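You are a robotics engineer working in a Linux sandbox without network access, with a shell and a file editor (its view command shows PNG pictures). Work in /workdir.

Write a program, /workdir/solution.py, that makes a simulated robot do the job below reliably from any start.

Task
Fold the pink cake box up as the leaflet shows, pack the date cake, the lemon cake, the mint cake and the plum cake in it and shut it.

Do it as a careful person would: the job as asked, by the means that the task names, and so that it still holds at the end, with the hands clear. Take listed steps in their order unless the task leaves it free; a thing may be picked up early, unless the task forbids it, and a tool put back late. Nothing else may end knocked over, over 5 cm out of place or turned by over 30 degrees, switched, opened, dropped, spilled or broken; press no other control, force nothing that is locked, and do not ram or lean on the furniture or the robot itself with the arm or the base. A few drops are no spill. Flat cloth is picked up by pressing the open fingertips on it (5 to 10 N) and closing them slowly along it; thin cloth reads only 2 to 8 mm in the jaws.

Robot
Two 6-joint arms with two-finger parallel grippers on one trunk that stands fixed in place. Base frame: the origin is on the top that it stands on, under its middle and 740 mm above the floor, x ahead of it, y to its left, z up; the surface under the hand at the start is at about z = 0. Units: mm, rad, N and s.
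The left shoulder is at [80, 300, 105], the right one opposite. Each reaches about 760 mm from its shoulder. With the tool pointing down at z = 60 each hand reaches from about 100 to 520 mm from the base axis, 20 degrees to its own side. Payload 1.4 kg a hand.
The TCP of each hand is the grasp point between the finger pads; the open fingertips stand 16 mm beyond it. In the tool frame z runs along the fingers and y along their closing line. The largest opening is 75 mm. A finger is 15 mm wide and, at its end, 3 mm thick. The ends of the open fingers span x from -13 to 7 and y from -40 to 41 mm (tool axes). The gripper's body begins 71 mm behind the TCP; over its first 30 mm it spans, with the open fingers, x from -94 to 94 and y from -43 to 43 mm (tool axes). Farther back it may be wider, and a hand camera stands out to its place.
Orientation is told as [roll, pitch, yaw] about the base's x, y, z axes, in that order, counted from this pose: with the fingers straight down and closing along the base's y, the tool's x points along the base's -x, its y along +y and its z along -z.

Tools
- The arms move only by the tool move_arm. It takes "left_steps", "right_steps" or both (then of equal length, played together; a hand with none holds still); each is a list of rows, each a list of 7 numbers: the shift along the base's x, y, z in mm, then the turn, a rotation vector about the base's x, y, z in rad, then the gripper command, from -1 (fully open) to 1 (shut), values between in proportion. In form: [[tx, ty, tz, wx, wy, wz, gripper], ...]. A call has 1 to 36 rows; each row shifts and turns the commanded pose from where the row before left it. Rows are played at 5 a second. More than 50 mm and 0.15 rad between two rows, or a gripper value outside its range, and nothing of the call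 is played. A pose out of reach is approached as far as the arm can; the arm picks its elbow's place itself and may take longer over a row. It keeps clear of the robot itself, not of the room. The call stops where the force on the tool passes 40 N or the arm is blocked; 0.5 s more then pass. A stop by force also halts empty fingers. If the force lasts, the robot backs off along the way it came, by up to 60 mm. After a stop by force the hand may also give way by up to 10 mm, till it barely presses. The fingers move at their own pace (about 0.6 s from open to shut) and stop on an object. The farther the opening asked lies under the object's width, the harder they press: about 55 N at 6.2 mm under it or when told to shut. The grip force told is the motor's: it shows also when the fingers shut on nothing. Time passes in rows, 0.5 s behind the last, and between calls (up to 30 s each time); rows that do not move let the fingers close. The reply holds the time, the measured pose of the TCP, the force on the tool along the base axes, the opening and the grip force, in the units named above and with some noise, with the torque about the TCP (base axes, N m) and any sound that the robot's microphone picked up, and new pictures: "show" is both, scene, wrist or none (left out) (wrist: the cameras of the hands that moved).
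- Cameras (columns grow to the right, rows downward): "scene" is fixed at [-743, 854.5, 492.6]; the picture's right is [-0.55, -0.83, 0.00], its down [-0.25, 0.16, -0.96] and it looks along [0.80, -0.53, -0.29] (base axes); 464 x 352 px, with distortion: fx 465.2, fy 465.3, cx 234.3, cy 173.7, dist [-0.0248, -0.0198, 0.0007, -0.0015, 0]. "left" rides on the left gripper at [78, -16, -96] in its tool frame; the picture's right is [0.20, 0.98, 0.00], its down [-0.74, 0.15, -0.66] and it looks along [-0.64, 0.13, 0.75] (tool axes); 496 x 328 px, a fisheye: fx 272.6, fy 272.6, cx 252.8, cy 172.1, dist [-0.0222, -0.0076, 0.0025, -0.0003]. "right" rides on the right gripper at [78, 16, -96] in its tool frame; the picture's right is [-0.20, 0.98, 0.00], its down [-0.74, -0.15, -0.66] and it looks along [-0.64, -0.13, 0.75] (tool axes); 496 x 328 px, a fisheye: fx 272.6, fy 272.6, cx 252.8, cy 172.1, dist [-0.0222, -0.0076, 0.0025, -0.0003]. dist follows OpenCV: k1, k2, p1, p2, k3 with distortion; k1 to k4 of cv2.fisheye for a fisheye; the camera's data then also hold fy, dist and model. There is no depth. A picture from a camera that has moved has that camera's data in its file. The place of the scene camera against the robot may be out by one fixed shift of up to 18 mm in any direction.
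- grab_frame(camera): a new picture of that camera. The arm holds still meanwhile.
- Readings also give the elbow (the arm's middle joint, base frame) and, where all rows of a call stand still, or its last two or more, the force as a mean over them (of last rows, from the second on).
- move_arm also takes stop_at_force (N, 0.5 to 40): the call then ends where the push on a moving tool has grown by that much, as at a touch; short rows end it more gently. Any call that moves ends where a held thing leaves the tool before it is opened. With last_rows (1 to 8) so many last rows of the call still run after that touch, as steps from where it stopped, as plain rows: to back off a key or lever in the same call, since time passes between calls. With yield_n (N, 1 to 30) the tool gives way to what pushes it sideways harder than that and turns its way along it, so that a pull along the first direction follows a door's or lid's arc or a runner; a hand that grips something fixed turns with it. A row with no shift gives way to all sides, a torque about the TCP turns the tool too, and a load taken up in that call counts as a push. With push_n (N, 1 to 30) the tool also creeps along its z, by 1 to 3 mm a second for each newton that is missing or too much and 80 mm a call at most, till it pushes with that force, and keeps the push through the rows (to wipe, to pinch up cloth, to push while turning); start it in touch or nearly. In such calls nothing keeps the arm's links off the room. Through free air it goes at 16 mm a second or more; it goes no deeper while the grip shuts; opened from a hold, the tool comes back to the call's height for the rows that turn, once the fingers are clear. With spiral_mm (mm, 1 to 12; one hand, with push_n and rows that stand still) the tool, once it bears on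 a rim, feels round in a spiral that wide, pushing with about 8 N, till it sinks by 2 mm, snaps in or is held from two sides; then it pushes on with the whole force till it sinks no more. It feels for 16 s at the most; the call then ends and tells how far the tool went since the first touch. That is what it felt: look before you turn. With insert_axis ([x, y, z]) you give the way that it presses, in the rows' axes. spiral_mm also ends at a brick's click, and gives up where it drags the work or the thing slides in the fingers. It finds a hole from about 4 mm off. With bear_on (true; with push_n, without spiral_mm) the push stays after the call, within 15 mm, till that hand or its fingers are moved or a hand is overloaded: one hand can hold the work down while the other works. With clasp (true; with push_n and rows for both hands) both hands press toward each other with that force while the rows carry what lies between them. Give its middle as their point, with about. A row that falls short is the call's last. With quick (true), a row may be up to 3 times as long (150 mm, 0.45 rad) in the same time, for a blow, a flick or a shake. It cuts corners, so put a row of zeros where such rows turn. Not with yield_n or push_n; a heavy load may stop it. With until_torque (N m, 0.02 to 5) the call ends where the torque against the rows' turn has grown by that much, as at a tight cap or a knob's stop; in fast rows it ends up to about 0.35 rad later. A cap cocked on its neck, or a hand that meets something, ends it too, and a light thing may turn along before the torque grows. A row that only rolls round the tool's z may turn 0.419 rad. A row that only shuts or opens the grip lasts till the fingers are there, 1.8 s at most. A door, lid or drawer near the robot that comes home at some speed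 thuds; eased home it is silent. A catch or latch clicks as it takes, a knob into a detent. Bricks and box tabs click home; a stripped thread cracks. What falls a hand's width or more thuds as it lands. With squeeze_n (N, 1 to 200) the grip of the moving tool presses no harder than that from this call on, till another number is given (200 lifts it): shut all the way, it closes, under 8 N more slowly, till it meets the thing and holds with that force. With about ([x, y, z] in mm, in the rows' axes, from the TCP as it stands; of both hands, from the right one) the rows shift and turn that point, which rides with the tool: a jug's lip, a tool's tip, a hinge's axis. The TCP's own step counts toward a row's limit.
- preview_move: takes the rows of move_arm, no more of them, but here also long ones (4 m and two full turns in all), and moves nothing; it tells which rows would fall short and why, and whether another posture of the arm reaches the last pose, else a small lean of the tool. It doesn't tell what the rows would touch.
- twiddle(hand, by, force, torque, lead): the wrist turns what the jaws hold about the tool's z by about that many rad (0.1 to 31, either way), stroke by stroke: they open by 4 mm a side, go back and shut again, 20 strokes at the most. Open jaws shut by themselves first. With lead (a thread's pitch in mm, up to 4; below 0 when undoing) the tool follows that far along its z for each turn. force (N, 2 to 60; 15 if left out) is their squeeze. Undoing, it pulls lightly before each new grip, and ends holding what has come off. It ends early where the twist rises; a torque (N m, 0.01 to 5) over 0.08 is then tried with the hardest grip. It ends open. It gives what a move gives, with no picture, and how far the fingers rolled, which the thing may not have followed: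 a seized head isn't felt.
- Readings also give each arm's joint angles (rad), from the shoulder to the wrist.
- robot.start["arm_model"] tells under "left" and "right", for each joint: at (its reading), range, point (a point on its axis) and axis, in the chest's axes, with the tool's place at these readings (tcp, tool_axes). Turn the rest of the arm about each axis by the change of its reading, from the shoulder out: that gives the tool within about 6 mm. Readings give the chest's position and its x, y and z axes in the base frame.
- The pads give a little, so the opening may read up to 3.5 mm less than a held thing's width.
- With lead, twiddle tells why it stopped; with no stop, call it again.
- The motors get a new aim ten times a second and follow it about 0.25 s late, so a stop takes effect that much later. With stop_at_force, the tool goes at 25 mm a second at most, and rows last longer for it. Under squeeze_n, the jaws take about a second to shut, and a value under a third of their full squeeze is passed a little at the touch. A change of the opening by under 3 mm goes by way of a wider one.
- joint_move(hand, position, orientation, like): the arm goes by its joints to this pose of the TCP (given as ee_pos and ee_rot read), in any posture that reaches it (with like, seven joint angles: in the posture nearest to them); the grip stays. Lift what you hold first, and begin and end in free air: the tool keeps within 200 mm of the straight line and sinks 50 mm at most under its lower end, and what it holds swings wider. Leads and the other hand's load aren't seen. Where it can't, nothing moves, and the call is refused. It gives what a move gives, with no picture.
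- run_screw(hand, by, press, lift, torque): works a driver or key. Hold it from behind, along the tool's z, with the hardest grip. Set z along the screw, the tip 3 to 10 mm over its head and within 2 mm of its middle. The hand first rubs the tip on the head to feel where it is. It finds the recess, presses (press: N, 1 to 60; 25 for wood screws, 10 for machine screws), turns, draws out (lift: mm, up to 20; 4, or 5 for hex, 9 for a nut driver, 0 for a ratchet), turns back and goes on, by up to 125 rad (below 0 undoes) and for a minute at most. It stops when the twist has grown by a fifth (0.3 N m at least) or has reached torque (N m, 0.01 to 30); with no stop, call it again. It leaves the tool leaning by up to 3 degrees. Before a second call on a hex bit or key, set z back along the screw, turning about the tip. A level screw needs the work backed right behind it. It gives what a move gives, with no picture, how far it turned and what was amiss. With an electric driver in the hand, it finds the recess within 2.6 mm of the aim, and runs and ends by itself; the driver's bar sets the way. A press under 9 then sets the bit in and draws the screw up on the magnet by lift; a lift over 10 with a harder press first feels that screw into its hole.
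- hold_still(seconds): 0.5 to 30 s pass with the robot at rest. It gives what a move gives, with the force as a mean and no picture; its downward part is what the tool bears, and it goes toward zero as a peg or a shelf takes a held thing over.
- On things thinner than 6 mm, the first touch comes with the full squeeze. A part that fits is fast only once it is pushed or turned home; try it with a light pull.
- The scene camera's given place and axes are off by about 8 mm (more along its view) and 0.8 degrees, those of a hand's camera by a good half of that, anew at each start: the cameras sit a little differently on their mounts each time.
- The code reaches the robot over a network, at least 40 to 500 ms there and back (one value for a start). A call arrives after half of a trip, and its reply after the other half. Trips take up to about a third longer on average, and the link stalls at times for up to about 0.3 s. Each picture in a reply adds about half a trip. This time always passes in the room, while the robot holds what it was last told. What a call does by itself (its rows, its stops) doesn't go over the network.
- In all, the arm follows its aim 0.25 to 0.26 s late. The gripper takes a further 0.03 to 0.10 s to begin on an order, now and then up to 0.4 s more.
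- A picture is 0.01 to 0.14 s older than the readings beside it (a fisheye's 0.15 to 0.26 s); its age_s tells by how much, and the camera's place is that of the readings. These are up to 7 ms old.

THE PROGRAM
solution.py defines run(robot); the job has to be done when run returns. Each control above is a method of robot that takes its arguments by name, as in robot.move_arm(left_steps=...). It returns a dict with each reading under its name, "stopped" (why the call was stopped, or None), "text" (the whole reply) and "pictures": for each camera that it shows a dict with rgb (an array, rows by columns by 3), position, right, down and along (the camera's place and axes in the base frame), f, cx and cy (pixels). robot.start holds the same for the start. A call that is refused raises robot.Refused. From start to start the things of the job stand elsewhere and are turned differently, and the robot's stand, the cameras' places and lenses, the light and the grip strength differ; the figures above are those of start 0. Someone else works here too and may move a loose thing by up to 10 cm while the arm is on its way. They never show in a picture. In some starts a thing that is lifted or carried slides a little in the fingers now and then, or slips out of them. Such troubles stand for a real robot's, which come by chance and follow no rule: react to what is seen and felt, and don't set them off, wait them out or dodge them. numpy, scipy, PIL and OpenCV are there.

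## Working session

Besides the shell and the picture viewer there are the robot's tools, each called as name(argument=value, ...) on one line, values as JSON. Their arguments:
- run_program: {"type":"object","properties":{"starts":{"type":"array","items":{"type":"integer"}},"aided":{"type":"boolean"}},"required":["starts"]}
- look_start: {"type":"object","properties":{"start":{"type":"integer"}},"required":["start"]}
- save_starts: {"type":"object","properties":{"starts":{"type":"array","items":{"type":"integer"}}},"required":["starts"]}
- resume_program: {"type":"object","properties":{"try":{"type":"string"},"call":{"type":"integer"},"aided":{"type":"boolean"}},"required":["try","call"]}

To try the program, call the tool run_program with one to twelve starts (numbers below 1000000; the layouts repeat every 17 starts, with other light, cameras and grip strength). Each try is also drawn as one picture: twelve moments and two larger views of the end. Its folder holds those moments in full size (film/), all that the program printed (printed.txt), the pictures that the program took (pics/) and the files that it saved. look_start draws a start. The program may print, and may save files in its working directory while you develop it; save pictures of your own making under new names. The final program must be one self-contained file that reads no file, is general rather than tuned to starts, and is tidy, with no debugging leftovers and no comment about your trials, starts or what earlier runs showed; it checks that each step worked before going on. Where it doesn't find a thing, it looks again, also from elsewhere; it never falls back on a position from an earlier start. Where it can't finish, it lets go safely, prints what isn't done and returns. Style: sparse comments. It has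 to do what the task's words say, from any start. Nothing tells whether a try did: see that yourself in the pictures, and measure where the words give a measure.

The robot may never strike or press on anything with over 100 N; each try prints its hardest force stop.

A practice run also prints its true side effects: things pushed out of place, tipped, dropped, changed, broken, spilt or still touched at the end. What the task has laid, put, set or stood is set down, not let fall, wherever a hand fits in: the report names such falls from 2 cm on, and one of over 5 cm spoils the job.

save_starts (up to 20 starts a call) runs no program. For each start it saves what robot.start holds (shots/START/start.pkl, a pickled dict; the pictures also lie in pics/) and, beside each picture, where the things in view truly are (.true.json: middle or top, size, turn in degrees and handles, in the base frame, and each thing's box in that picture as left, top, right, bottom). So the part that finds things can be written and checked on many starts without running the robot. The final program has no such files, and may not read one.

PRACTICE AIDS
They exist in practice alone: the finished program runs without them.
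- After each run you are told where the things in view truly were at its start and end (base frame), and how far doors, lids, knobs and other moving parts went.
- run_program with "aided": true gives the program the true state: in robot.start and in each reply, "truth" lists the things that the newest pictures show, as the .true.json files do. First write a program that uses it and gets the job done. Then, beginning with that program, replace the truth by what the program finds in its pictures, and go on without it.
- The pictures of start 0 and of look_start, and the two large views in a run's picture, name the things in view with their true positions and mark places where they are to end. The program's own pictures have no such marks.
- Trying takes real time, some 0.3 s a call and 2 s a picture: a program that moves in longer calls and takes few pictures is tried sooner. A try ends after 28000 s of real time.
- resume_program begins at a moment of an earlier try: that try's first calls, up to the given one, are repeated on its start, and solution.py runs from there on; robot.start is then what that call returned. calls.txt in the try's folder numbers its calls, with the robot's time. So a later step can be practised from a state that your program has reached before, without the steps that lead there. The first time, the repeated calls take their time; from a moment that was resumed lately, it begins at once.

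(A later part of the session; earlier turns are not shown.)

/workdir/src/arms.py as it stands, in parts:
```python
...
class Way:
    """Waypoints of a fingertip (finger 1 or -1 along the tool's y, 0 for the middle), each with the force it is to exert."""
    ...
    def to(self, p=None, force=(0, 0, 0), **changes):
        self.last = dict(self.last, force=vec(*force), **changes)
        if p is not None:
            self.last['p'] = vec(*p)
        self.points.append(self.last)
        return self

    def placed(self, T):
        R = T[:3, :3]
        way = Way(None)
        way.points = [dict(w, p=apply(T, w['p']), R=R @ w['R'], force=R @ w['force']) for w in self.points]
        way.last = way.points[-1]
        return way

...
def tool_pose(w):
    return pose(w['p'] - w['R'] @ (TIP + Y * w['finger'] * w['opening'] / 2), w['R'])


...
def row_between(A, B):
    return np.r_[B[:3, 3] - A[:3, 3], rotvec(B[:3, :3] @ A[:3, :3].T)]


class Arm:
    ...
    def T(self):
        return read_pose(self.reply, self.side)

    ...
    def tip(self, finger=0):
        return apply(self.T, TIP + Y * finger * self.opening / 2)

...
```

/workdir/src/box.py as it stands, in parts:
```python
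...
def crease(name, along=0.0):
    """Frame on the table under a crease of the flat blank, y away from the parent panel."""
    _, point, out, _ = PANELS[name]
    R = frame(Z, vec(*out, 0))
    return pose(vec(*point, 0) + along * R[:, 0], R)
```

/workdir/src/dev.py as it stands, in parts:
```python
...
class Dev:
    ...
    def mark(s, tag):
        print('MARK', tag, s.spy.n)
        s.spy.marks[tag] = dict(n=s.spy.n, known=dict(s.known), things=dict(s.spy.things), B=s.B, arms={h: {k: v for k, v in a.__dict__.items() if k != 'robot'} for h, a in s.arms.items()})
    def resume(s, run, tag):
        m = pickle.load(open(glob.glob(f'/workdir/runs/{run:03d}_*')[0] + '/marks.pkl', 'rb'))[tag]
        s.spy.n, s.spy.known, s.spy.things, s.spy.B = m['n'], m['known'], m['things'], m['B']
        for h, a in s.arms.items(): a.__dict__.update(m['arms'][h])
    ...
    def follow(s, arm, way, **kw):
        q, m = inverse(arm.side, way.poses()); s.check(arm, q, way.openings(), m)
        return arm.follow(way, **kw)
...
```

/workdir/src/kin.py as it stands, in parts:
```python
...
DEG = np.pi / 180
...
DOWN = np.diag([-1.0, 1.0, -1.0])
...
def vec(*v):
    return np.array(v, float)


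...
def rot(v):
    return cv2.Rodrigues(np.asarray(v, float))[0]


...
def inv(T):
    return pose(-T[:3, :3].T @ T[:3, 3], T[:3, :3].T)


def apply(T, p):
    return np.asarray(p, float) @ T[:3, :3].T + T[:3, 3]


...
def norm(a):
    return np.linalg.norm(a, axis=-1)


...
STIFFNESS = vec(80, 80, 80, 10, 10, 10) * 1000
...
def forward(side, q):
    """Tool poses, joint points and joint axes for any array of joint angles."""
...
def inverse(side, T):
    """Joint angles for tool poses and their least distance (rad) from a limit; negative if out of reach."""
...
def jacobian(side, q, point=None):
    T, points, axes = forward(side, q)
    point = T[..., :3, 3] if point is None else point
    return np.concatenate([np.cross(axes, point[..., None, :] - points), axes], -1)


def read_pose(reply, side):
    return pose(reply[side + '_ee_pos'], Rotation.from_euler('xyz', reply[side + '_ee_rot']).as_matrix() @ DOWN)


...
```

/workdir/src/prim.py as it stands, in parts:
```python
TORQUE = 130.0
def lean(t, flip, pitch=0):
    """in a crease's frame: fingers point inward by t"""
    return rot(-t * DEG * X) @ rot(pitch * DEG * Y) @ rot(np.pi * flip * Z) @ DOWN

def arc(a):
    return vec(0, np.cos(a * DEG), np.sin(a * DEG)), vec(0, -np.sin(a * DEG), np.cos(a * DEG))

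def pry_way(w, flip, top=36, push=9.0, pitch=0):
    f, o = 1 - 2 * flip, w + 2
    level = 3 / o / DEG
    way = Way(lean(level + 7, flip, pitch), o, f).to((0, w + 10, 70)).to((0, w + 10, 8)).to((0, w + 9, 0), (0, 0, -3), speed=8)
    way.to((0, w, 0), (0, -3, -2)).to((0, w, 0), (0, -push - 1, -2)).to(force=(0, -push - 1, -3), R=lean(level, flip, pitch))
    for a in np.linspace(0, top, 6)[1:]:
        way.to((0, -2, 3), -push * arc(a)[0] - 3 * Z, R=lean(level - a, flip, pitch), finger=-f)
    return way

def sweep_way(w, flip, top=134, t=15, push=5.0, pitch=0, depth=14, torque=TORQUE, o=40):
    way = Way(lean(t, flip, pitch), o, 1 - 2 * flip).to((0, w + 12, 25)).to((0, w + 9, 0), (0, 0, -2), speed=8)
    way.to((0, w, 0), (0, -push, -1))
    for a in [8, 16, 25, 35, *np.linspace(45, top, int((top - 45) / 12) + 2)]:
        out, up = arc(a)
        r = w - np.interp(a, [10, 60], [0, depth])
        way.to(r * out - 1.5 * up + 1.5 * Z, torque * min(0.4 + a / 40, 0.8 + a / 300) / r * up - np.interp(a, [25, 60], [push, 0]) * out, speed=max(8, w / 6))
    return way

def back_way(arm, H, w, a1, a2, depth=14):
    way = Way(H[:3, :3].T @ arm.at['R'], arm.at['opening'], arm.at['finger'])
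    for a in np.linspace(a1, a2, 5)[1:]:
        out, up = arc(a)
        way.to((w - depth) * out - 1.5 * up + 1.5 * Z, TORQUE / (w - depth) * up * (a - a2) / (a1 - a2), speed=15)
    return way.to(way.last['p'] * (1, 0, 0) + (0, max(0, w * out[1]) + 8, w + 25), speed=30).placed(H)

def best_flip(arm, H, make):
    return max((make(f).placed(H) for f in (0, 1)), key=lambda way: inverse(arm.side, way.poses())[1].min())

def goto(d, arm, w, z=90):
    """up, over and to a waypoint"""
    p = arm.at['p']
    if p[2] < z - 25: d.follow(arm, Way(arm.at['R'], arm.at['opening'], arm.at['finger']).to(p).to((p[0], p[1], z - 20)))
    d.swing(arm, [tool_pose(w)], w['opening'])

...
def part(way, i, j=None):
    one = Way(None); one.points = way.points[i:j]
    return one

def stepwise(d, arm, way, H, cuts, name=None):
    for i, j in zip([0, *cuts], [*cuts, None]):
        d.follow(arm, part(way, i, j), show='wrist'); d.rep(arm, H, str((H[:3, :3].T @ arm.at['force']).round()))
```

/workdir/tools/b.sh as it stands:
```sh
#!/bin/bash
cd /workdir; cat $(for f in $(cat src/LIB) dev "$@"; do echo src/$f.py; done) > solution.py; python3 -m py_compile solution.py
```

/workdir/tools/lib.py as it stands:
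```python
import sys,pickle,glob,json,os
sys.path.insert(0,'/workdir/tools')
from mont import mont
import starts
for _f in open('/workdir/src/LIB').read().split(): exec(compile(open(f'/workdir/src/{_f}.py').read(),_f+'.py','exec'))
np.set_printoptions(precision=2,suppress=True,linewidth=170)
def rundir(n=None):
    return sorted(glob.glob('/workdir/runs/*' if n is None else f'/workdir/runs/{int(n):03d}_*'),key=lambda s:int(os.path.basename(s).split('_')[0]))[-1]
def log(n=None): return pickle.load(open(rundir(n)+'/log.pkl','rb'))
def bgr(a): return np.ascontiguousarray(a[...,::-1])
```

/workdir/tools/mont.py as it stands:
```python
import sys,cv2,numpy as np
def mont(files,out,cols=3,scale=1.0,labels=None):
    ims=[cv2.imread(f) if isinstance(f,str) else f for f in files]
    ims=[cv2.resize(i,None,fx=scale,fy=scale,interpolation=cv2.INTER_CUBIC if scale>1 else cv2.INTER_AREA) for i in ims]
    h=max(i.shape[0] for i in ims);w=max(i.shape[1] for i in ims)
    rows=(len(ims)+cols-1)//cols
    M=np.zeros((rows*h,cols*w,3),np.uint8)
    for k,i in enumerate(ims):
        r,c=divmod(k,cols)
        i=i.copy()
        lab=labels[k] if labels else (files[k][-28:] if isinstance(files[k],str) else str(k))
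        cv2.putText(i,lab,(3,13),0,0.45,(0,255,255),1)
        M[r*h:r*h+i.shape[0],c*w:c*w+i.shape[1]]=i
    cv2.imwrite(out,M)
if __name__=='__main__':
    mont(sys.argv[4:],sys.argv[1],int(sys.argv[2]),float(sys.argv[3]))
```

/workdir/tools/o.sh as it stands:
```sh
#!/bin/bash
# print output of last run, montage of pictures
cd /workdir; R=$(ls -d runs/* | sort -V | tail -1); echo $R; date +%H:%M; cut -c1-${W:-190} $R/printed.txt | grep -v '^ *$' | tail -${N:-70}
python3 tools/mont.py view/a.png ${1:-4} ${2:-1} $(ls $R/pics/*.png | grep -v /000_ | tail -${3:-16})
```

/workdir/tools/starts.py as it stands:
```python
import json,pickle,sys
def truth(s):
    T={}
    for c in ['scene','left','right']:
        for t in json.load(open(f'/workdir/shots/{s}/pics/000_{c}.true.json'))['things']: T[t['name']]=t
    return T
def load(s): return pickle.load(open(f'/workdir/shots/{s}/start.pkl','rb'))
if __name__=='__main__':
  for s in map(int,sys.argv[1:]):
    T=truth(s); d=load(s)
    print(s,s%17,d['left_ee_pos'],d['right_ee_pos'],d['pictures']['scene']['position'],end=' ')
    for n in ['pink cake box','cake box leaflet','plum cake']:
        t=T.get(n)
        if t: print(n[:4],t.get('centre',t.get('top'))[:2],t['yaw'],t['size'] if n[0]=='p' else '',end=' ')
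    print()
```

resume_program(try="022_start1", call=3, aided=true)

```text
start 1: the program ran to its end; ended at 39 s after 16 calls; force stops 0; side effects: cake box is still touched; cake box left side is still touched; picture: runs/028_start1/film.png
truly, at the start (base frame, mm): pink cake box middle [316.0, 192.0, 2.0], turned 103.0 degrees; date cake middle [674.0, 112.0, 20.0], turned 104.0 degrees; pink cake box inside top [314.0, 192.0, 3.0], turned 103.0 degrees; lemon cake middle [659.0, 201.0, 20.0], turned 100.0 degrees; mint cake middle [570.0, 185.0, 20.0], turned 104.0 degrees; plum cake middle [585.0, 97.0, 20.0], turned 92.0 degrees; pink cake box right front ear middle [402.0, 320.0, 2.0], turned to -0.0 degrees (shut 90.0, open 0.0); pink cake box front wall middle [424.0, 217.0, 2.0], turned to -0.0 degrees (shut 90.0, open 0.0); pink cake box wall top middle [451.0, 223.0, 2.0], turned to -0.0 degrees (shut 90.0, open 0.0); pink cake box inner wall middle [477.0, 230.0, 2.0], turned to 0.0 degrees (shut 90.0, open 0.0); pink cake box right side middle [292.0, 295.0, 2.0], turned to 0.0 degrees (shut 90.0, open 0.0); pink cake box left front ear middle [449.0, 115.0, 2.0], turned to -0.0 degrees (shut 90.0, open 0.0); pink cake box right back ear middle [185.0, 270.0, 2.0], turned to 0.0 degrees (shut 90.0, open 0.0); pink cake box left side middle [340.0, 89.0, 2.0], turned to 0.0 degrees (shut 90.0, open 0.0); cake box leaflet middle [601.0, -169.0, 133.0], turned 166.0 degrees; pink cake box back wall middle [208.0, 167.0, 2.0], turned to -0.0 degrees (shut 90.0, open 0.0)
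truly, at the end (base frame, mm): pink cake box middle [316.0, 192.0, 2.0], turned 103.0 degrees; date cake middle [674.0, 112.0, 20.0], turned 104.0 degrees; pink cake box inside top [315.0, 192.0, 3.0], turned 103.0 degrees; lemon cake middle [659.0, 201.0, 20.0], turned 100.0 degrees; mint cake middle [570.0, 185.0, 20.0], turned 104.0 degrees; plum cake middle [585.0, 97.0, 20.0], turned 92.0 degrees; pink cake box left side middle [340.0, 89.0, 2.0], turned to 0.1 degrees (shut 90.0, open 0.0); pink cake box left back ear middle [233.0, 65.0, 2.0], turned to 0.1 degrees (shut 90.0, open 0.0); pink cake box right side middle [293.0, 295.0, 2.0], turned to 0.7 degrees (shut 90.0, open 0.0); pink cake box back wall middle [208.0, 167.0, 2.0], turned to 0.1 degrees (shut 90.0, open 0.0); pink cake box right front ear middle [402.0, 320.0, 2.0], turned to -0.0 degrees (shut 90.0, open 0.0); pink cake box left front ear middle [450.0, 114.0, 2.0], turned to -0.0 degrees (shut 90.0, open 0.0); pink cake box front wall middle [424.0, 217.0, 2.0], turned to 0.0 degrees (shut 90.0, open 0.0); pink cake box wall top middle [451.0, 223.0, 2.0], turned to -0.0 degrees (shut 90.0, open 0.0); pink cake box right back ear middle [185.0, 270.0, 2.0], turned to 0.1 degrees (shut 90.0, open 0.0); pink cake box inner wall middle [477.0, 229.0, 2.0], turned to -0.0 degrees (shut 90.0, open 0.0)
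truly, parts that move: pink cake box right front ear turns from 90 (shut) to 0 (open) degrees: -0 at the start, -0 to -0 on the way, -0 at the end; pink cake box front wall turns from 90 (shut) to 0 (open) degrees: -0 at the start, -0 to -0 on the way, 0 at the end; pink cake box wall top turns from 90 (shut) to 0 (open) degrees: -0 at the start, -0 to -0 on the way, -0 at the end; pink cake box inner wall turns from 90 (shut) to 0 (open) degrees: 0 at the start, 0 to 0 on the way, -0 at the end; pink cake box right side turns from 90 (shut) to 0 (open) degrees: 0 at the start, 0 to 6.8 on the way, 0.7 at the end; pink cake box left front ear turns from 90 (shut) to 0 (open) degrees: -0 at the start, -0 to -0 on the way, -0 at the end; pink cake box right back ear turns from 90 (shut) to 0 (open) degrees: 0 at the start, 0 to 0.1 on the way, 0.1 at the end; pink cake box left side turns from 90 (shut) to 0 (open) degrees: 0 at the start, 0 to 0.1 on the way, 0.1 at the end
```

```bash
cd /workdir && N=200 W=150 tools/o.sh 3 1 18
```

```text
runs/028_start1
22:44
   #0 truth box [316.0, 192.0, 2.0] 103.0 tilt 0
   #6 truth box [316.0, 192.0, 2.0] 103.0 tilt 0
   #6 [ -0. -10.  -2.] tip [-1.9 43.5  0.2] err [-1.9 -4.5  0.2] F [ -2. -10.  -4.] lean 11.6 o 50.7 g 4.2
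   #7 truth box [316.0, 192.0, 2.0] 103.0 tilt 0
   #7 [ -0. -10.  -3.] tip [-1.9 43.7 -0.4] err [-1.9 -4.3 -0.4] F [  3. -10.  -2.] lean 4.5 o 50.8 g 4.2
   #8 truth box [316.0, 192.0, 2.0] 103.0 tilt 0, side+:7
   #8 [-0. -9. -4.] tip [-1.9 -6.8  2.8] err [-1.9 -4.8 -0.2] F [  2. -10.  -2.] lean -2.5 o 50.6 g 3.6
   #9 truth box [316.0, 192.0, 2.0] 103.0 tilt 0, side+:0
   #9 [-0. -8. -6.] tip [  0.  -21.8   2.7] err [  0.  -19.8  -0.3] F [ 3. -6. -6.] lean -13.6 o 49.5 g 0.0
   #10 truth box [316.0, 192.0, 2.0] 103.0 tilt 0
   #10 [ 0. -7. -8.] tip [  0.  -24.3   1.8] err [  0.  -22.3  -1.2] F [  3.  -4. -10.] lean -27.2 o 49.4 g 0.1
   #11 truth box [316.0, 192.0, 2.0] 103.0 tilt 0
   #12 truth box [316.0, 192.0, 2.0] 103.0 tilt 0
   #12 [-0. -5. -1.] tip [-0.1 44.9  0.7] err [-0.1 -3.1  0.7] F [-2. -7. -4.] lean 16.3 o 41.4 g 2.8
   #13 truth box [316.0, 192.0, 2.0] 103.0 tilt 0
   #13 [-0. -5.  1.] tip [-0.1 25.8 17.4] err [ -0.1 -19.2   4.6] F [-0. -1.  1.] lean 19.0 o 41.0 g 0.0
   #14 truth box [316.0, 192.0, 2.0] 103.0 tilt 0
   #14 [ 0. -5.  0.] tip [-0.1 15.7 27.7] err [ -0.1 -18.8   3.9] F [ 1. -1.  1.] lean 19.3 o 41.0 g 0.0
   #15 truth box [316.0, 192.0, 2.0] 103.0 tilt 0
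   #15 [-0. -3.  2.] tip [ 0.5  5.2 35.4] err [  0.5 -15.6   5.6] F [ 0. -0.  1.] lean 19.0 o 41.0 g 0.1
   #16 truth box [316.0, 192.0, 2.0] 103.0 tilt 0
   #16 [ 0. -4.  0.] tip [ -1.  -16.6  39.9] err [ -1.  -18.4   4.4] F [1. 0. 1.] lean 19.1 o 41.0 g 0.1
   #17 truth box [316.0, 192.0, 2.0] 103.0 tilt 0
   #17 [-0. -3. -3.] tip [ -0.1 -35.1  23.6] err [ -0.1 -12.5  -3.4] F [-1. -1. -1.] lean 17.8 o 41.0 g 0.0
   #19 truth box [316.0, 192.0, 2.0] 103.0 tilt 0
MARK side+ 19
```

```bash
cd /workdir && cat > src/t1.py <<'EOF'

def trial(d, L, t, push, down=2, pitch=0, o=75, name='side+', w=48):
    H = d.B @ crease(name, 0)
    def make(flip):
        way = Way(lean(t, flip, pitch), o, 1 - 2 * flip).to((0, w + 12, 30)).to((0, w + 12, 8)).to((0, w + 10, z0), (0, 0, -3), speed=8)
        return way.to((0, w, z0), (0, -3, -2)).to(force=(0, -push, -2)).to(force=(0, -push, -down)).to().to().to(force=(0, -push, 0)).to((0, w, z0 + 3.5), (0, -push, 1), speed=2)
    z0 = 6 * abs(np.sin(pitch * DEG))
    way = best_flip(L, H, make)
    goto(d, L, way.points[0], 0); d.follow(L, way, show='wrist')
    go = lambda *a, **k: Way(H[:3, :3].T @ L.at['R'], o, L.at['finger']).to(*a, **k)
    p0 = apply(inv(H), L.tip(L.at['finger'])); out = []
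    for fx in range(1, 11):
        d.follow(L, go((0, w - 4, z0 + 3.5), (fx, -push, 1)).placed(H))
        p = apply(inv(H), L.tip(L.at['finger']))
        out.append(round(p[0] - p0[0], 1))
        if p[0] - p0[0] > 9 or p[1] < w - 12: break
    print('lean', t, 'push', push, 'down', down, 'pitch', pitch, 'angle', d.known[name], 'tip', p0, *out, 'y', p[1:])
    d.follow(L, go((p[0], w, z0 + 3.5)).to((0, w + 20, 30)).placed(H))

def main(d):
    L, R = d.L, d.R
    d.resume(22, 'pin'); d.spy.quiet = True
    d.follow(R, Way(R.at['R'], R.at['opening']).to(R.at['p'], (0, 0, -24)))
    for a in [(5, 4), (5, 7), (5, 10), (5, 13), (3, 7), (3, 10), (8, 10), (5, 7, 15), (5, 10, 15), (3, 10, 15), (8, 10, 15), (12, 10, 15), (5, 10, 2, 20), (5, 10, 2, -20), (5, 10, 15, 20), (5, 10, 15, -20)]:
        try: trial(d, L, *a)
        except Trouble as e: print(e)
EOF
tools/b.sh prim t1
```

```text
(no output)
```

resume_program(try="022_start1", call=3, aided=true)

```text
start 1: the program ran to its end; ended at 220 s after 148 calls; force stops 0; side effects: cake box is still touched; picture: runs/029_start1/film.png
truly, at the start (base frame, mm): pink cake box middle [316.0, 192.0, 2.0], turned 103.0 degrees; date cake middle [674.0, 112.0, 20.0], turned 104.0 degrees; pink cake box inside top [314.0, 192.0, 3.0], turned 103.0 degrees; lemon cake middle [659.0, 201.0, 20.0], turned 100.0 degrees; mint cake middle [570.0, 185.0, 20.0], turned 104.0 degrees; plum cake middle [585.0, 97.0, 20.0], turned 92.0 degrees; pink cake box right front ear middle [402.0, 320.0, 2.0], turned to -0.0 degrees (shut 90.0, open 0.0); pink cake box front wall middle [424.0, 217.0, 2.0], turned to -0.0 degrees (shut 90.0, open 0.0); pink cake box wall top middle [451.0, 223.0, 2.0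], turned to -0.0 degrees (shut 90.0, open 0.0); pink cake box inner wall middle [477.0, 230.0, 2.0], turned to 0.0 degrees (shut 90.0, open 0.0); pink cake box right side middle [292.0, 295.0, 2.0], turned to 0.0 degrees (shut 90.0, open 0.0); pink cake box left front ear middle [449.0, 115.0, 2.0], turned to -0.0 degrees (shut 90.0, open 0.0); pink cake box right back ear middle [185.0, 270.0, 2.0], turned to 0.0 degrees (shut 90.0, open 0.0); pink cake box left side middle [340.0, 89.0, 2.0], turned to 0.0 degrees (shut 90.0, open 0.0); cake box leaflet middle [601.0, -169.0, 133.0], turned 166.0 degrees; pink cake box back wall middle [208.0, 167.0, 2.0], turned to -0.0 degrees (shut 90.0, open 0.0)
truly, at the end (base frame, mm): pink cake box middle [341.0, 170.0, 2.0], turned 87.0 degrees; date cake middle [682.0, 107.0, 20.0], turned 103.0 degrees; pink cake box inside top [340.0, 170.0, 3.0], turned 87.0 degrees; lemon cake middle [668.0, 195.0, 20.0], turned 99.0 degrees; mint cake middle [580.0, 181.0, 20.0], turned 103.0 degrees; plum cake middle [593.0, 93.0, 20.0], turned 91.0 degrees; pink cake box left side middle [336.0, 64.0, 2.0], turned to 0.4 degrees (shut 90.0, open 0.0); pink cake box right side middle [347.0, 275.0, 2.0], turned to 1.1 degrees (shut 90.0, open 0.0); pink cake box left back ear middle [226.0, 70.0, 2.0], turned to 0.5 degrees (shut 90.0, open 0.0); pink cake box right back ear middle [237.0, 280.0, 2.0], turned to 0.0 degrees (shut 90.0, open 0.0); pink cake box back wall middle [231.0, 175.0, 2.0], turned to 0.2 degrees (shut 90.0, open 0.0); pink cake box right front ear middle [459.0, 269.0, 2.0], turned to -0.0 degrees (shut 90.0, open 0.0); pink cake box left front ear middle [449.0, 59.0, 2.0], turned to -0.0 degrees (shut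 90.0, open 0.0); pink cake box front wall middle [452.0, 164.0, 2.0], turned to 0.2 degrees (shut 90.0, open 0.0); pink cake box wall top middle [479.0, 163.0, 2.0], turned to -0.1 degrees (shut 90.0, open 0.0); pink cake box inner wall middle [506.0, 161.0, 2.0], turned to -0.0 degrees (shut 90.0, open 0.0)
truly, parts that move: pink cake box right front ear turns from 90 (shut) to 0 (open) degrees: -0 at the start, -0 to -0 on the way, -0 at the end; pink cake box front wall turns from 90 (shut) to 0 (open) degrees: -0 at the start, -0 to 0.5 on the way, 0.2 at the end; pink cake box wall top turns from 90 (shut) to 0 (open) degrees: -0 at the start, -0.1 to -0 on the way, -0.1 at the end; pink cake box inner wall turns from 90 (shut) to 0 (open) degrees: 0 at the start, -0.1 to 0 on the way, -0 at the end; pink cake box right side turns from 90 (shut) to 0 (open) degrees: 0 at the start, 0 to 6.9 on the way, 1.1 at the end; pink cake box left front ear turns from 90 (shut) to 0 (open) degrees: -0 at the start, -0 to -0 on the way, -0 at the end; pink cake box right back ear turns from 90 (shut) to 0 (open) degrees: 0 at the start, 0 to 0 on the way, 0 at the end; pink cake box left side turns from 90 (shut) to 0 (open) degrees: 0 at the start, 0 to 0.4 on the way, 0.4 at the end
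```

```bash
cd /workdir && N=200 W=170 tools/o.sh 3 1 18
```

```text
runs/029_start1
22:50
   #0 truth box [316.0, 192.0, 2.0] 103.0 tilt 0
lean 5 push 4 down 2 pitch 0 angle 2.9 tip [-1.9 45.1  2.4] 0.5 1.2 28.6 y [29.   5.7]
lean 5 push 7 down 2 pitch 0 angle 3.6 tip [-1.4 44.3  2.6] 0.7 1.2 1.9 4.7 10.9 y [42.7  3.2]
lean 5 push 10 down 2 pitch 0 angle 2.9 tip [-0.8 42.3  1.7] 0.3 1.7 2.2 6.9 10.3 y [38.8  2.2]
lean 5 push 13 down 2 pitch 0 angle 5.1 tip [-0.5 39.1  3.6] 0.9 1.2 2.7 11.2 y [34.7  2.1]
lean 3 push 7 down 2 pitch 0 angle 3.5 tip [ 0.5 39.6  2. ] 0.6 1.0 1.5 4.3 9.4 y [39.   2.7]
lean 3 push 10 down 2 pitch 0 angle 4.7 tip [-0.2 42.8  2.3] 0.6 1.5 2.0 4.9 11.9 y [38.7  2.4]
lean 8 push 10 down 2 pitch 0 angle 3.2 tip [-0.5 39.1  2.1] 0.6 0.9 1.4 1.8 7.7 14.2 y [37.4  2.6]
lean 5 push 7 down 15 pitch 0 angle 3.1 tip [-1.6 42.   2. ] 0.7 1.3 1.8 4.4 23.4 y [41.7  3.4]
lean 5 push 10 down 15 pitch 0 angle 2.7 tip [-0.7 42.7  1. ] 0.7 1.3 1.7 2.0 2.6 3.9 8.3 15.5 y [41.9  2.2]
lean 3 push 10 down 15 pitch 0 angle 4.2 tip [-0.5 41.5  2.3] 0.7 1.0 1.1 1.6 2.1 4.6 11.1 y [41.2  2.6]
lean 8 push 10 down 15 pitch 0 angle 3.4 tip [-1.7 42.6  2. ] 0.9 1.2 1.6 1.8 2.4 2.9 7.6 20.3 y [41.5  4.1]
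lean 12 push 10 down 15 pitch 0 angle 4.1 tip [-1.7 41.4  3.3] 1.5 1.7 2.0 2.4 2.8 3.7 11.9 y [41.3  2.5]
lean 5 push 10 down 2 pitch 20 angle 2.5 tip [ 1.  43.   3.4] 0.2 0.6 1.2 2.1 2.9 3.2 4.6 7.4 12.0 y [42.6  0.2]
lean 5 push 10 down 2 pitch -20 angle 2.3 tip [-3.5 42.3  4. ] 0.7 1.1 1.4 1.8 3.2 9.1 y [41.3  6.7]
lean 5 push 10 down 15 pitch 20 angle 2.3 tip [ 1.3 41.8  3.5] 0.3 0.5 1.0 2.2 2.7 3.0 4.0 6.8 10.9 y [41.5  0.2]
lean 5 push 10 down 15 pitch -20 angle 2.1 tip [-3.9 42.3  3.5] 0.5 0.9 1.4 1.7 2.8 6.6 30.5 y [29.5 14.9]
```

```bash
cd /workdir && python3 - <<'EOF'
s=open('src/prim.py').read()
i=s.index('def pry_way'); j=s.index('def sweep_way')
s=s[:i]+'''def pry_way(w, flip, top=36, push=8.0, pitch=0, err=0):
    R = lambda t: lean(t + err, flip, pitch)
    way = Way(R(10), w + 2, 1 - 2 * flip).to((0, w + 10, 70)).to((0, w + 10, 8)).to((0, w + 9, 0), (0, 0, -3), speed=8)
    way.to((0, w - 3, 0), (0, -3, -2)).to(force=(0, -push - 1, -2)).to(force=(0, -push - 1, -8), R=R(5))
    for a, t in (4, -1), (12, -4), (20, -12), (28, -20), (36, -28):
        out, up = arc(a)
        way.to(w * out - 4 * Y, min(a / 20, 1) * TORQUE / w * up - push * out, R=R(t))
    return way

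'''+s[j:]
open('src/prim.py','w').write(s)
EOF
cat > src/t1.py <<'EOF'

def main(d):
    L, R = d.L, d.R
    d.resume(22, 'pin')
    d.follow(R, Way(R.at['R'], R.at['opening']).to(R.at['p'], (0, 0, -20)))
    H = d.B @ crease('side+', 20)
    way = best_flip(L, H, lambda f: pry_way(48, f))
    goto(d, L, way.points[0]); stepwise(d, L, way, H, [6, 7, 8, 9, 10])
    d.follow(L, Way(L.at['R'], L.at['opening'], L.at['finger']).to(L.at['p']).to(L.at['p'] + H[:3, :3] @ (0, 12, 10)), show='wrist')
    way = best_flip(L, H, lambda f: sweep_way(48, f))
    stepwise(d, L, way, H, [3, 5, 7, 9, 12])
    d.spy.hold_still(seconds=6)
    d.follow(L, back_way(L, H, 48, 134, 65), show='wrist')
    d.mark('side+')
EOF
tools/b.sh prim t1
```

```text
(no output)
```

resume_program(try="022_start1", call=3, aided=true)

```text
start 1: the program ran to its end; ended at 40 s after 17 calls; force stops 0; side effects: cake box is still touched; cake box left side is still touched; picture: runs/030_start1/film.png
truly, at the start (base frame, mm): pink cake box middle [316.0, 192.0, 2.0], turned 103.0 degrees; date cake middle [674.0, 112.0, 20.0], turned 104.0 degrees; pink cake box inside top [314.0, 192.0, 3.0], turned 103.0 degrees; lemon cake middle [659.0, 201.0, 20.0], turned 100.0 degrees; mint cake middle [570.0, 185.0, 20.0], turned 104.0 degrees; plum cake middle [585.0, 97.0, 20.0], turned 92.0 degrees; pink cake box right front ear middle [402.0, 320.0, 2.0], turned to -0.0 degrees (shut 90.0, open 0.0); pink cake box front wall middle [424.0, 217.0, 2.0], turned to -0.0 degrees (shut 90.0, open 0.0); pink cake box wall top middle [451.0, 223.0, 2.0], turned to -0.0 degrees (shut 90.0, open 0.0); pink cake box inner wall middle [477.0, 230.0, 2.0], turned to 0.0 degrees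 (shut 90.0, open 0.0); pink cake box right side middle [292.0, 295.0, 2.0], turned to 0.0 degrees (shut 90.0, open 0.0); pink cake box left front ear middle [449.0, 115.0, 2.0], turned to -0.0 degrees (shut 90.0, open 0.0); pink cake box right back ear middle [185.0, 270.0, 2.0], turned to 0.0 degrees (shut 90.0, open 0.0); pink cake box left side middle [340.0, 89.0, 2.0], turned to 0.0 degrees (shut 90.0, open 0.0); cake box leaflet middle [601.0, -169.0, 133.0], turned 166.0 degrees; pink cake box back wall middle [208.0, 167.0, 2.0], turned to -0.0 degrees (shut 90.0, open 0.0)
truly, at the end (base frame, mm): pink cake box middle [317.0, 191.0, 2.0], turned 102.0 degrees; date cake middle [674.0, 112.0, 20.0], turned 104.0 degrees; pink cake box inside top [316.0, 191.0, 3.0], turned 102.0 degrees; lemon cake middle [659.0, 201.0, 20.0], turned 100.0 degrees; mint cake middle [570.0, 185.0, 20.0], turned 104.0 degrees; plum cake middle [585.0, 97.0, 20.0], turned 92.0 degrees; pink cake box left side middle [340.0, 88.0, 2.0], turned to 0.1 degrees (shut 90.0, open 0.0); pink cake box right side middle [294.0, 295.0, 2.0], turned to 0.8 degrees (shut 90.0, open 0.0); pink cake box left back ear middle [232.0, 65.0, 2.0], turned to 0.1 degrees (shut 90.0, open 0.0); pink cake box back wall middle [209.0, 168.0, 2.0], turned to 0.1 degrees (shut 90.0, open 0.0); pink cake box right front ear middle [404.0, 319.0, 2.0], turned to -0.0 degrees (shut 90.0, open 0.0); pink cake box left front ear middle [450.0, 113.0, 2.0], turned to -0.0 degrees (shut 90.0, open 0.0); pink cake box front wall middle [425.0, 215.0, 2.0], turned to 0.0 degrees (shut 90.0, open 0.0); pink cake box right back ear middle [187.0, 271.0, 2.0], turned to 0.1 degrees (shut 90.0, open 0.0); pink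 cake box wall top middle [452.0, 221.0, 2.0], turned to -0.0 degrees (shut 90.0, open 0.0); pink cake box inner wall middle [478.0, 227.0, 2.0], turned to -0.0 degrees (shut 90.0, open 0.0)
truly, parts that move: pink cake box right front ear turns from 90 (shut) to 0 (open) degrees: -0 at the start, -0 to -0 on the way, -0 at the end; pink cake box front wall turns from 90 (shut) to 0 (open) degrees: -0 at the start, -0 to -0 on the way, 0 at the end; pink cake box wall top turns from 90 (shut) to 0 (open) degrees: -0 at the start, -0 to -0 on the way, -0 at the end; pink cake box inner wall turns from 90 (shut) to 0 (open) degrees: 0 at the start, 0 to 0 on the way, -0 at the end; pink cake box right side turns from 90 (shut) to 0 (open) degrees: 0 at the start, -0.1 to 10 on the way, 0.8 at the end; pink cake box left front ear turns from 90 (shut) to 0 (open) degrees: -0 at the start, -0 to -0 on the way, -0 at the end; pink cake box right back ear turns from 90 (shut) to 0 (open) degrees: 0 at the start, 0 to 0.1 on the way, 0.1 at the end; pink cake box left side turns from 90 (shut) to 0 (open) degrees: 0 at the start, 0 to 0.1 on the way, 0.1 at the end
```

```bash
cd /workdir && N=200 W=150 tools/o.sh 3 1 18
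```

```text
runs/030_start1
22:52
   #0 truth box [316.0, 192.0, 2.0] 103.0 tilt 0
   #6 truth box [316.0, 192.0, 2.0] 103.0 tilt 0
   #6 [ 0. -9. -8.] tip [-1.7 44.  -0.6] err [-1.7 -1.  -0.6] F [ 2. -9. -6.] lean 5.4 o 50.7 g 4.3
   #7 truth box [316.0, 192.0, 2.0] 103.0 tilt 0, side+:6
   #7 [ 0. -8. -0.] tip [-1.8 43.9  3.9] err [-1.8  0.   0.6] F [  3. -10.   0.] lean -1.0 o 50.6 g 3.5
   #8 truth box [316.0, 192.0, 2.0] 103.0 tilt 0, side+:10
   #8 [-0. -8. -0.] tip [-1.3 43.3  7.9] err [-1.3  0.4 -2.1] F [  3. -10.   2.] lean -3.7 o 50.7 g 4.2
   #9 truth box [317.0, 191.0, 2.0] 102.0 tilt 0, side+:-0
   #9 [ 0. -8. -0.] tip [ 8.2  9.6 13.6] err [  8.2 -31.5  -2.8] F [ 1. -1. -0.] lean -5.2 o 50.0 g 0.0
   #10 truth box [317.0, 191.0, 2.0] 102.0 tilt 0
   #10 [-0. -8. -1.] tip [10.6 -1.1 12.5] err [ 10.6 -39.5 -10. ] F [ 0. -0. -2.] lean -10.4 o 50.0 g 0.0
   #11 truth box [317.0, 191.0, 2.0] 102.0 tilt 0
   #11 [-0. -8. -3.] tip [10.2 -3.4 19. ] err [ 10.2 -38.3  -9.2] F [ 1. -1. -5.] lean -18.6 o 49.8 g 0.0
   #12 truth box [317.0, 191.0, 2.0] 102.0 tilt 0
   #13 truth box [317.0, 191.0, 2.0] 102.0 tilt 0
   #13 [-0. -5. -1.] tip [-1.4 44.3  1. ] err [-1.4 -3.7  1. ] F [-1. -6. -2.] lean 16.4 o 40.4 g 2.1
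   #14 truth box [317.0, 191.0, 2.0] 102.0 tilt 0
   #14 [-0. -5.  1.] tip [-0.3 26.7 17.3] err [ -0.3 -18.2   4.5] F [-0. -0.  2.] lean 19.1 o 40.0 g 0.0
   #15 truth box [317.0, 191.0, 2.0] 102.0 tilt 0
   #15 [ 0. -5.  0.] tip [-0.4 15.7 28. ] err [ -0.4 -18.7   4.2] F [-0. -0.  1.] lean 19.7 o 40.0 g 0.1
   #16 truth box [317.0, 191.0, 2.0] 102.0 tilt 0
   #16 [-0. -3.  2.] tip [ 0.2  5.5 34.8] err [  0.2 -15.3   5. ] F [ 0. -1.  1.] lean 18.9 o 40.0 g 0.0
   #17 truth box [317.0, 191.0, 2.0] 102.0 tilt 0
   #17 [ 0. -4.  0.] tip [ -0.1 -15.4  39.8] err [ -0.1 -17.2   4.3] F [ 2. -1.  0.] lean 19.0 o 40.0 g 0.1
   #18 truth box [317.0, 191.0, 2.0] 102.0 tilt 0
   #18 [-0. -3. -3.] tip [  0.1 -35.2  24.1] err [  0.1 -12.7  -2.9] F [ 0. -1. -1.] lean 17.8 o 40.0 g 0.0
   #20 truth box [317.0, 191.0, 2.0] 102.0 tilt 0
MARK side+ 20
```

```bash
cd /workdir && cat > src/t1.py <<'EOF'

def trial(d, L, rel, push, pitch=0, name='side+', w=48, step=1.5):
    print('== rel', rel, 'push', push, 'pitch', pitch, 'from', d.known[name])
    H = d.B @ crease(name, 20); z0 = 6 * abs(np.sin(pitch * DEG))
    def make(flip):
        way = Way(lean(6, flip, pitch), 50, 1 - 2 * flip).to((0, w + 12, 30)).to((0, w + 12, 8)).to((0, w + 10, z0), (0, 0, -3), speed=8)
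        way.to((0, w - 3, z0), (0, -3, -2)).to(force=(0, -push, -2)).to(force=(0, -push, -10)).to().to(force=(0, -push, 0))
        for a in np.arange(6, 34, step):
            out, up = arc(a)
            way.to(w * out - 4 * Y + z0 * up, min(a / 20, 1) * TORQUE / w * up - push * out, R=lean(rel - a, flip, pitch))
        return way
    way = best_flip(L, H, make)
    goto(d, L, way.points[0], 0); d.follow(L, part(way, 0, 8))
    for i in range(8, len(way.points)):
        d.follow(L, part(way, i, i + 1), show='wrist')
        p = apply(inv(H), L.tip(L.at['finger'])); a = d.known[name]
        print('  ', p, (H[:3, :3].T @ L.force).round(), 'a', a, 'slip', round(p[2] - z0 - w * np.sin(a * DEG), 1), 'rel', round(a + np.arctan2(-(inv(H) @ L.T)[1, 2], -L.T[2, 2]) / DEG, 1), 'o', L.opening, L.reply['left_grip_force'])
        if a < 1.5: break
    d.follow(L, Way(H[:3, :3].T @ L.at['R'], 50, L.at['finger']).to((0, w + 20, 40)).placed(H), show='wrist')

def main(d):
    L, R = d.L, d.R
    d.resume(22, 'pin'); d.spy.quiet = True
    d.follow(R, Way(R.at['R'], R.at['opening']).to(R.at['p'], (0, 0, -26)))
    for a in [(6, 8), (6, 13)]:
        try: trial(d, L, *a)
        except Trouble as e: print(e)
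EOF
tools/b.sh prim t1
```

```text
(no output)
```

resume_program(try="022_start1", call=3, aided=true)

```text
start 1: the program ran to its end; ended at 42 s after 25 calls; force stops 0; side effects: cake box is still touched; picture: runs/031_start1/film.png
truly, at the start (base frame, mm): pink cake box middle [316.0, 192.0, 2.0], turned 103.0 degrees; date cake middle [674.0, 112.0, 20.0], turned 104.0 degrees; pink cake box inside top [314.0, 192.0, 3.0], turned 103.0 degrees; lemon cake middle [659.0, 201.0, 20.0], turned 100.0 degrees; mint cake middle [570.0, 185.0, 20.0], turned 104.0 degrees; plum cake middle [585.0, 97.0, 20.0], turned 92.0 degrees; pink cake box right front ear middle [402.0, 320.0, 2.0], turned to -0.0 degrees (shut 90.0, open 0.0); pink cake box front wall middle [424.0, 217.0, 2.0], turned to -0.0 degrees (shut 90.0, open 0.0); pink cake box wall top middle [451.0, 223.0, 2.0], turned to -0.0 degrees (shut 90.0, open 0.0); pink cake box inner wall middle [477.0, 230.0, 2.0], turned to 0.0 degrees (shut 90.0, open 0.0); pink cake box right side middle [292.0, 295.0, 2.0], turned to 0.0 degrees (shut 90.0, open 0.0); pink cake box left front ear middle [449.0, 115.0, 2.0], turned to -0.0 degrees (shut 90.0, open 0.0); pink cake box right back ear middle [185.0, 270.0, 2.0], turned to 0.0 degrees (shut 90.0, open 0.0); pink cake box left side middle [340.0, 89.0, 2.0], turned to 0.0 degrees (shut 90.0, open 0.0); cake box leaflet middle [601.0, -169.0, 133.0], turned 166.0 degrees; pink cake box back wall middle [208.0, 167.0, 2.0], turned to -0.0 degrees (shut 90.0, open 0.0)
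truly, at the end (base frame, mm): pink cake box middle [319.0, 189.0, 2.0], turned 101.0 degrees; date cake middle [674.0, 112.0, 20.0], turned 104.0 degrees; pink cake box inside top [318.0, 188.0, 3.0], turned 101.0 degrees; lemon cake middle [659.0, 201.0, 20.0], turned 100.0 degrees; mint cake middle [570.0, 185.0, 20.0], turned 104.0 degrees; plum cake middle [585.0, 97.0, 20.0], turned 92.0 degrees; pink cake box right side middle [299.0, 292.0, 3.0], turned to 3.0 degrees (shut 90.0, open 0.0); pink cake box left side middle [340.0, 85.0, 2.0], turned to 0.1 degrees (shut 90.0, open 0.0); pink cake box left back ear middle [232.0, 64.0, 2.0], turned to 0.1 degrees (shut 90.0, open 0.0); pink cake box right front ear middle [409.0, 314.0, 3.0], turned to -0.0 degrees (shut 90.0, open 0.0); pink cake box back wall middle [211.0, 167.0, 2.0], turned to 0.1 degrees (shut 90.0, open 0.0); pink cake box right back ear middle [191.0, 270.0, 3.0], turned to 0.1 degrees (shut 90.0, open 0.0); pink cake box left front ear middle [450.0, 107.0, 2.0], turned to 0.0 degrees (shut 90.0, open 0.0); pink cake box front wall middle [428.0, 211.0, 2.0], turned to 0.0 degrees (shut 90.0, open 0.0); pink cake box wall top middle [455.0, 216.0, 2.0], turned to -0.0 degrees (shut 90.0, open 0.0); pink cake box inner wall middle [481.0, 221.0, 2.0], turned to -0.0 degrees (shut 90.0, open 0.0)
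truly, parts that move: pink cake box right front ear turns from 90 (shut) to 0 (open) degrees: -0 at the start, -0 to -0 on the way, -0 at the end; pink cake box front wall turns from 90 (shut) to 0 (open) degrees: -0 at the start, -0 to -0 on the way, 0 at the end; pink cake box wall top turns from 90 (shut) to 0 (open) degrees: -0 at the start, -0 to -0 on the way, -0 at the end; pink cake box inner wall turns from 90 (shut) to 0 (open) degrees: 0 at the start, 0 to 0 on the way, -0 at the end; pink cake box right side turns from 90 (shut) to 0 (open) degrees: 0 at the start, 0 to 17.7 on the way, 3 at the end; pink cake box left front ear turns from 90 (shut) to 0 (open) degrees: -0 at the start, -0 to -0 on the way, 0 at the end; pink cake box right back ear turns from 90 (shut) to 0 (open) degrees: 0 at the start, 0 to 0.1 on the way, 0.1 at the end; pink cake box left side turns from 90 (shut) to 0 (open) degrees: 0 at the start, 0 to 0.1 on the way, 0.1 at the end
```

```bash
cd /workdir && N=200 W=150 tools/o.sh 3 1 18
```

```text
runs/031_start1
22:53
   #0 truth box [316.0, 192.0, 2.0] 103.0 tilt 0
== rel 6 push 8 pitch 0 from 0.0
   [-1.7 44.   3.1] [ 2. -9.  1.] a 4.3 slip -0.5 rel 4.4 o 50.6 3.6
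   [-1.6 43.8  4.4] [ 1. -9.  1.] a 5.7 slip -0.4 rel 4.6 o 50.7 4.1
   [-1.7 43.4  5.8] [  2. -10.   2.] a 7.6 slip -0.5 rel 5.1 o 50.7 4.1
   [-1.6 43.3  7.2] [  1. -10.   1.] a 9.3 slip -0.6 rel 4.9 o 50.7 3.4
   [-1.4 42.9  8.2] [  1. -11.   1.] a 10.6 slip -0.7 rel 4.9 o 50.7 4.3
   [-1.7 42.7  9.5] [  1. -11.   0.] a 12.2 slip -0.7 rel 5.0 o 50.6 3.8
   [-1.4 42.5 10.6] [  1. -10.  -1.] a 13.5 slip -0.6 rel 4.9 o 50.7 3.6
   [7.7 4.4 9.2] [ 3. -1.  1.] a -0.0 slip 9.2 rel -1.9 o 50.0 0.0
== rel 6 push 13 pitch 0 from -0.0
   [ 0.8 41.1  2.7] [  2. -13.   2.] a 3.5 slip -0.2 rel 4.6 o 51.0 5.7
   [ 1.7 40.1  3.8] [  0. -13.   2.] a 5.3 slip -0.6 rel 5.1 o 51.0 6.7
   [ 2.2 39.6  4.9] [  0. -13.   0.] a 6.8 slip -0.8 rel 5.0 o 51.0 6.4
   [ 2.5 39.2  6.2] [  1. -12.   1.] a 8.3 slip -0.8 rel 5.1 o 51.0 6.0
   [ 3.1 38.7  7.4] [  1. -14.   0.] a 10.0 slip -0.9 rel 5.2 o 51.0 6.2
   [ 3.2 38.3  8.7] [  0. -14.  -1.] a 11.4 slip -0.8 rel 5.4 o 50.9 5.3
   [ 3.3 38.3  9.6] [  1. -14.  -2.] a 12.8 slip -1.0 rel 5.4 o 50.9 5.2
   [ 3.1 37.4 11.1] [  1. -13.   1.] a 14.6 slip -1.0 rel 5.6 o 50.8 5.2
   [ 3.3 37.  12.1] [  2. -14.  -0.] a 16.3 slip -1.4 rel 5.7 o 50.8 5.0
   [ 3.4 36.5 13.5] [  2. -13.  -1.] a 17.7 slip -1.1 rel 5.9 o 50.7 4.2
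the left arm was stopped: stopped in row 1 (right hand): the arm was blocked (hand on something outside); the commanded pose is now the measured one
```

```bash
cd /workdir && cat > /tmp/a.py <<'EOF'
exec(open('/workdir/tools/lib.py').read())
Lg=log(31)
m=pickle.load(open(rundir(22)+'/marks.pkl','rb'))['pin']
a=m['arms']['right']; w=a['at']
q=inverse('right',tool_pose(w))[0]
for F in 18,20,24,26:
    J=jacobian('right',q,w['p'])[:,:3]
    C=forward('right',q+J@vec(0,0,-F)/STIFFNESS+a['lead'])[0]
    print(F,row_between(tool_pose(w),C), norm(row_between(tool_pose(w),C)[:3]))
for r in Lg[::3]+Lg[-3:]:
    print(r['n'],r['right_ee_pos'],r['right_ft_force'],r['right_moment'],norm(row_between(read_pose(r,'right'),C)[:3]).round(1), norm(row_between(read_pose(r,'right'),C)[3:]).round(3))
print(Lg[-2]['text'][:600]); print(Lg[-1]['text'][:300])
EOF
python3 /tmp/a.py
cat > src/t1.py <<'EOF'

def trial(d, L, t, pitch=0, yaw=0, push=5, down=2, o=75, name='side+', w=48, step=1.5):
    H = d.B @ crease(name, 0); z0 = 6 * abs(np.sin(pitch * DEG)); e = 6 * abs(np.sin(yaw * DEG))
    def make(flip):
        R = rot(-t * DEG * X) @ rot(pitch * DEG * Y) @ rot((np.pi * flip + yaw * DEG) * Z) @ DOWN
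        way = Way(R, o, 1 - 2 * flip).to((0, w + e + 12, 30)).to((0, w + e + 12, 8)).to((0, w + e + 10, z0), (0, 0, -3), speed=8)
        way.to((0, w + e - 3, z0), (0, -3, -2)).to(force=(0, -9, -2)).to(force=(0, -9, -down)).to(force=(0, -push, 0))
        for a in np.arange(3, 19, step):
            out, up = arc(a)
            way.to(w * out + (e - 4) * Y + z0 * Z, min(a / 20, 1) * TORQUE / w * up - push * out)
        return way
    way = best_flip(L, H, make)
    goto(d, L, way.points[0], 0); d.follow(L, part(way, 0, 7))
    p0 = last = apply(inv(H), L.tip(L.at['finger']))
    for i in range(7, len(way.points)):
        d.follow(L, part(way, i, i + 1))
        p = apply(inv(H), L.tip(L.at['finger']))
        if p[1] < p0[1] - 8: break
        last = p
    else: print('held')
    d.follow(L, Way(H[:3, :3].T @ L.at['R'], o, L.at['finger']).to((0, w - 10, 30)).to((0, w - 10, 3), (0, 0, -4)).to((0, w - 10, 30)).placed(H), show='wrist')
    print('lean', t, 'pitch', pitch, 'yaw', yaw, 'push', push, 'down', down, 'tip', p0, 'rise', round(last[2] - p0[2], 1), 'left', d.known[name])

def main(d):
    L, R = d.L, d.R
    d.resume(22, 'pin'); d.spy.quiet = True
    for a in [(6,), (3,), (9,), (5, 15), (5, -15), (5, 35), (5, -35), (5, 0, 8), (5, 0, -8), (5, 20, 20), (5, 20, -20), (5, -20, 20), (5, -20, -20), (5, 0, 0, 5, 20), (20, 0, 0, 5, 20)]:
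        try: trial(d, L, *a)
        except Trouble as e: print(e)
EOF
tools/b.sh prim t1
```

```text
18 [-44.91 -70.49 -82.22  -0.31   0.19   0.01] 117.23804518613358
20 [-49.85 -78.87 -88.49  -0.34   0.21   0.01] 128.58874938427783
24 [-59.86 -95.87 -99.84  -0.41   0.25   0.01] 150.80231817370205
26 [ -64.91 -104.46 -104.92   -0.45    0.27    0.01] 161.65746343103538
4 [305.9, 120.8, 13.4] [-0.1, -1.8, 28.2] [0.21, 0.31, 0.05] 153.5 0.484
7 [305.8, 120.8, 13.3] [-0.6, -0.9, 28.4] [0.19, 0.24, 0.01] 153.4 0.484
10 [305.9, 120.7, 13.3] [-1.7, -1.2, 29.5] [0.23, 0.25, 0.02] 153.4 0.484
13 [305.9, 120.5, 13.2] [-1.2, -1.8, 28.9] [0.22, 0.22, -0.07] 153.2 0.484
16 [305.9, 120.6, 13.2] [-1.4, -3.1, 28.8] [0.22, 0.25, 0.03] 153.2 0.483
19 [306.0, 119.5, 13.0] [-0.4, -1.6, 29.7] [0.24, 0.29, -0.08] 152.4 0.481
22 [306.2, 119.0, 13.2] [-1.9, -2.2, 30.0] [0.29, 0.27, -0.04] 152.3 0.479
25 [306.2, 118.7, 13.2] [-0.6, -1.1, 30.8] [0.27, 0.27, -0.06] 152.1 0.477
28 [311.6, 123.7, 26.4] [0.2, -1.3, 7.1] [0.06, 0.13, 0.06] 166.4 0.517
26 [306.1, 118.6, 13.2] [-0.9, -2.8, 30.3] [0.24, 0.27, -0.13] 152.0 0.477
27 [306.2, 118.4, 13.1] [-0.1, -1.9, 31.3] [0.29, 0.26, -0.09] 151.9 0.477
28 [311.6, 123.7, 26.4] [0.2, -1.3, 7.1] [0.06, 0.13, 0.06] 166.4 0.517
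time: 39.8
left_ee_pos: [315.2, 284.1, 23.9]
left_ee_rot: [0.206, -0.009, 0.215]
left_ft_force: [-4.5, 12.5, 0.7]
left_moment: [-0.07, 0.03, -0.1]
left_opening: 50.7
left_grip_force: 4.2
left_joint angles: [0.131, 0.232, 0.0, 1.993, 0.981, 1.768, 0.353]
left_elbow: [139.9, 289.2, 361.9]
right_ee_pos: [306.2, 118.4, 13.1]
right_ee_rot: [0.015, -0.478, 1.024]
right_ft_force: [-0.1, -1.9, 31.3]
right_moment: [0.29, 0.26, -0.09]
right_opening: 39.9
right_grip_force: 0.0
right_joint angles: [1.035, 0.618, 0.0, 1.491, 0.557, 1.56, 0.009]
right_elbow: [148.2, -150.9, 320.0]
left joints allow a turn a
time: 41.4
left_ee_pos: [312.3, 290.1, 26.4]
left_ee_rot: [0.267, 0.0, 0.203]
left_ft_force: [0.6, 0.5, 0.3]
left_moment: [0.01, 0.04, 0.0]
left_opening: 50.0
left_grip_force: 0.1
left_joint angles: [0.143, 0.241, 0.0, 1.981, 1.011, 1.822, 0.358]
left_elbow: [141.9, 288.0, 361.0]
right_ee_pos: [311.
```

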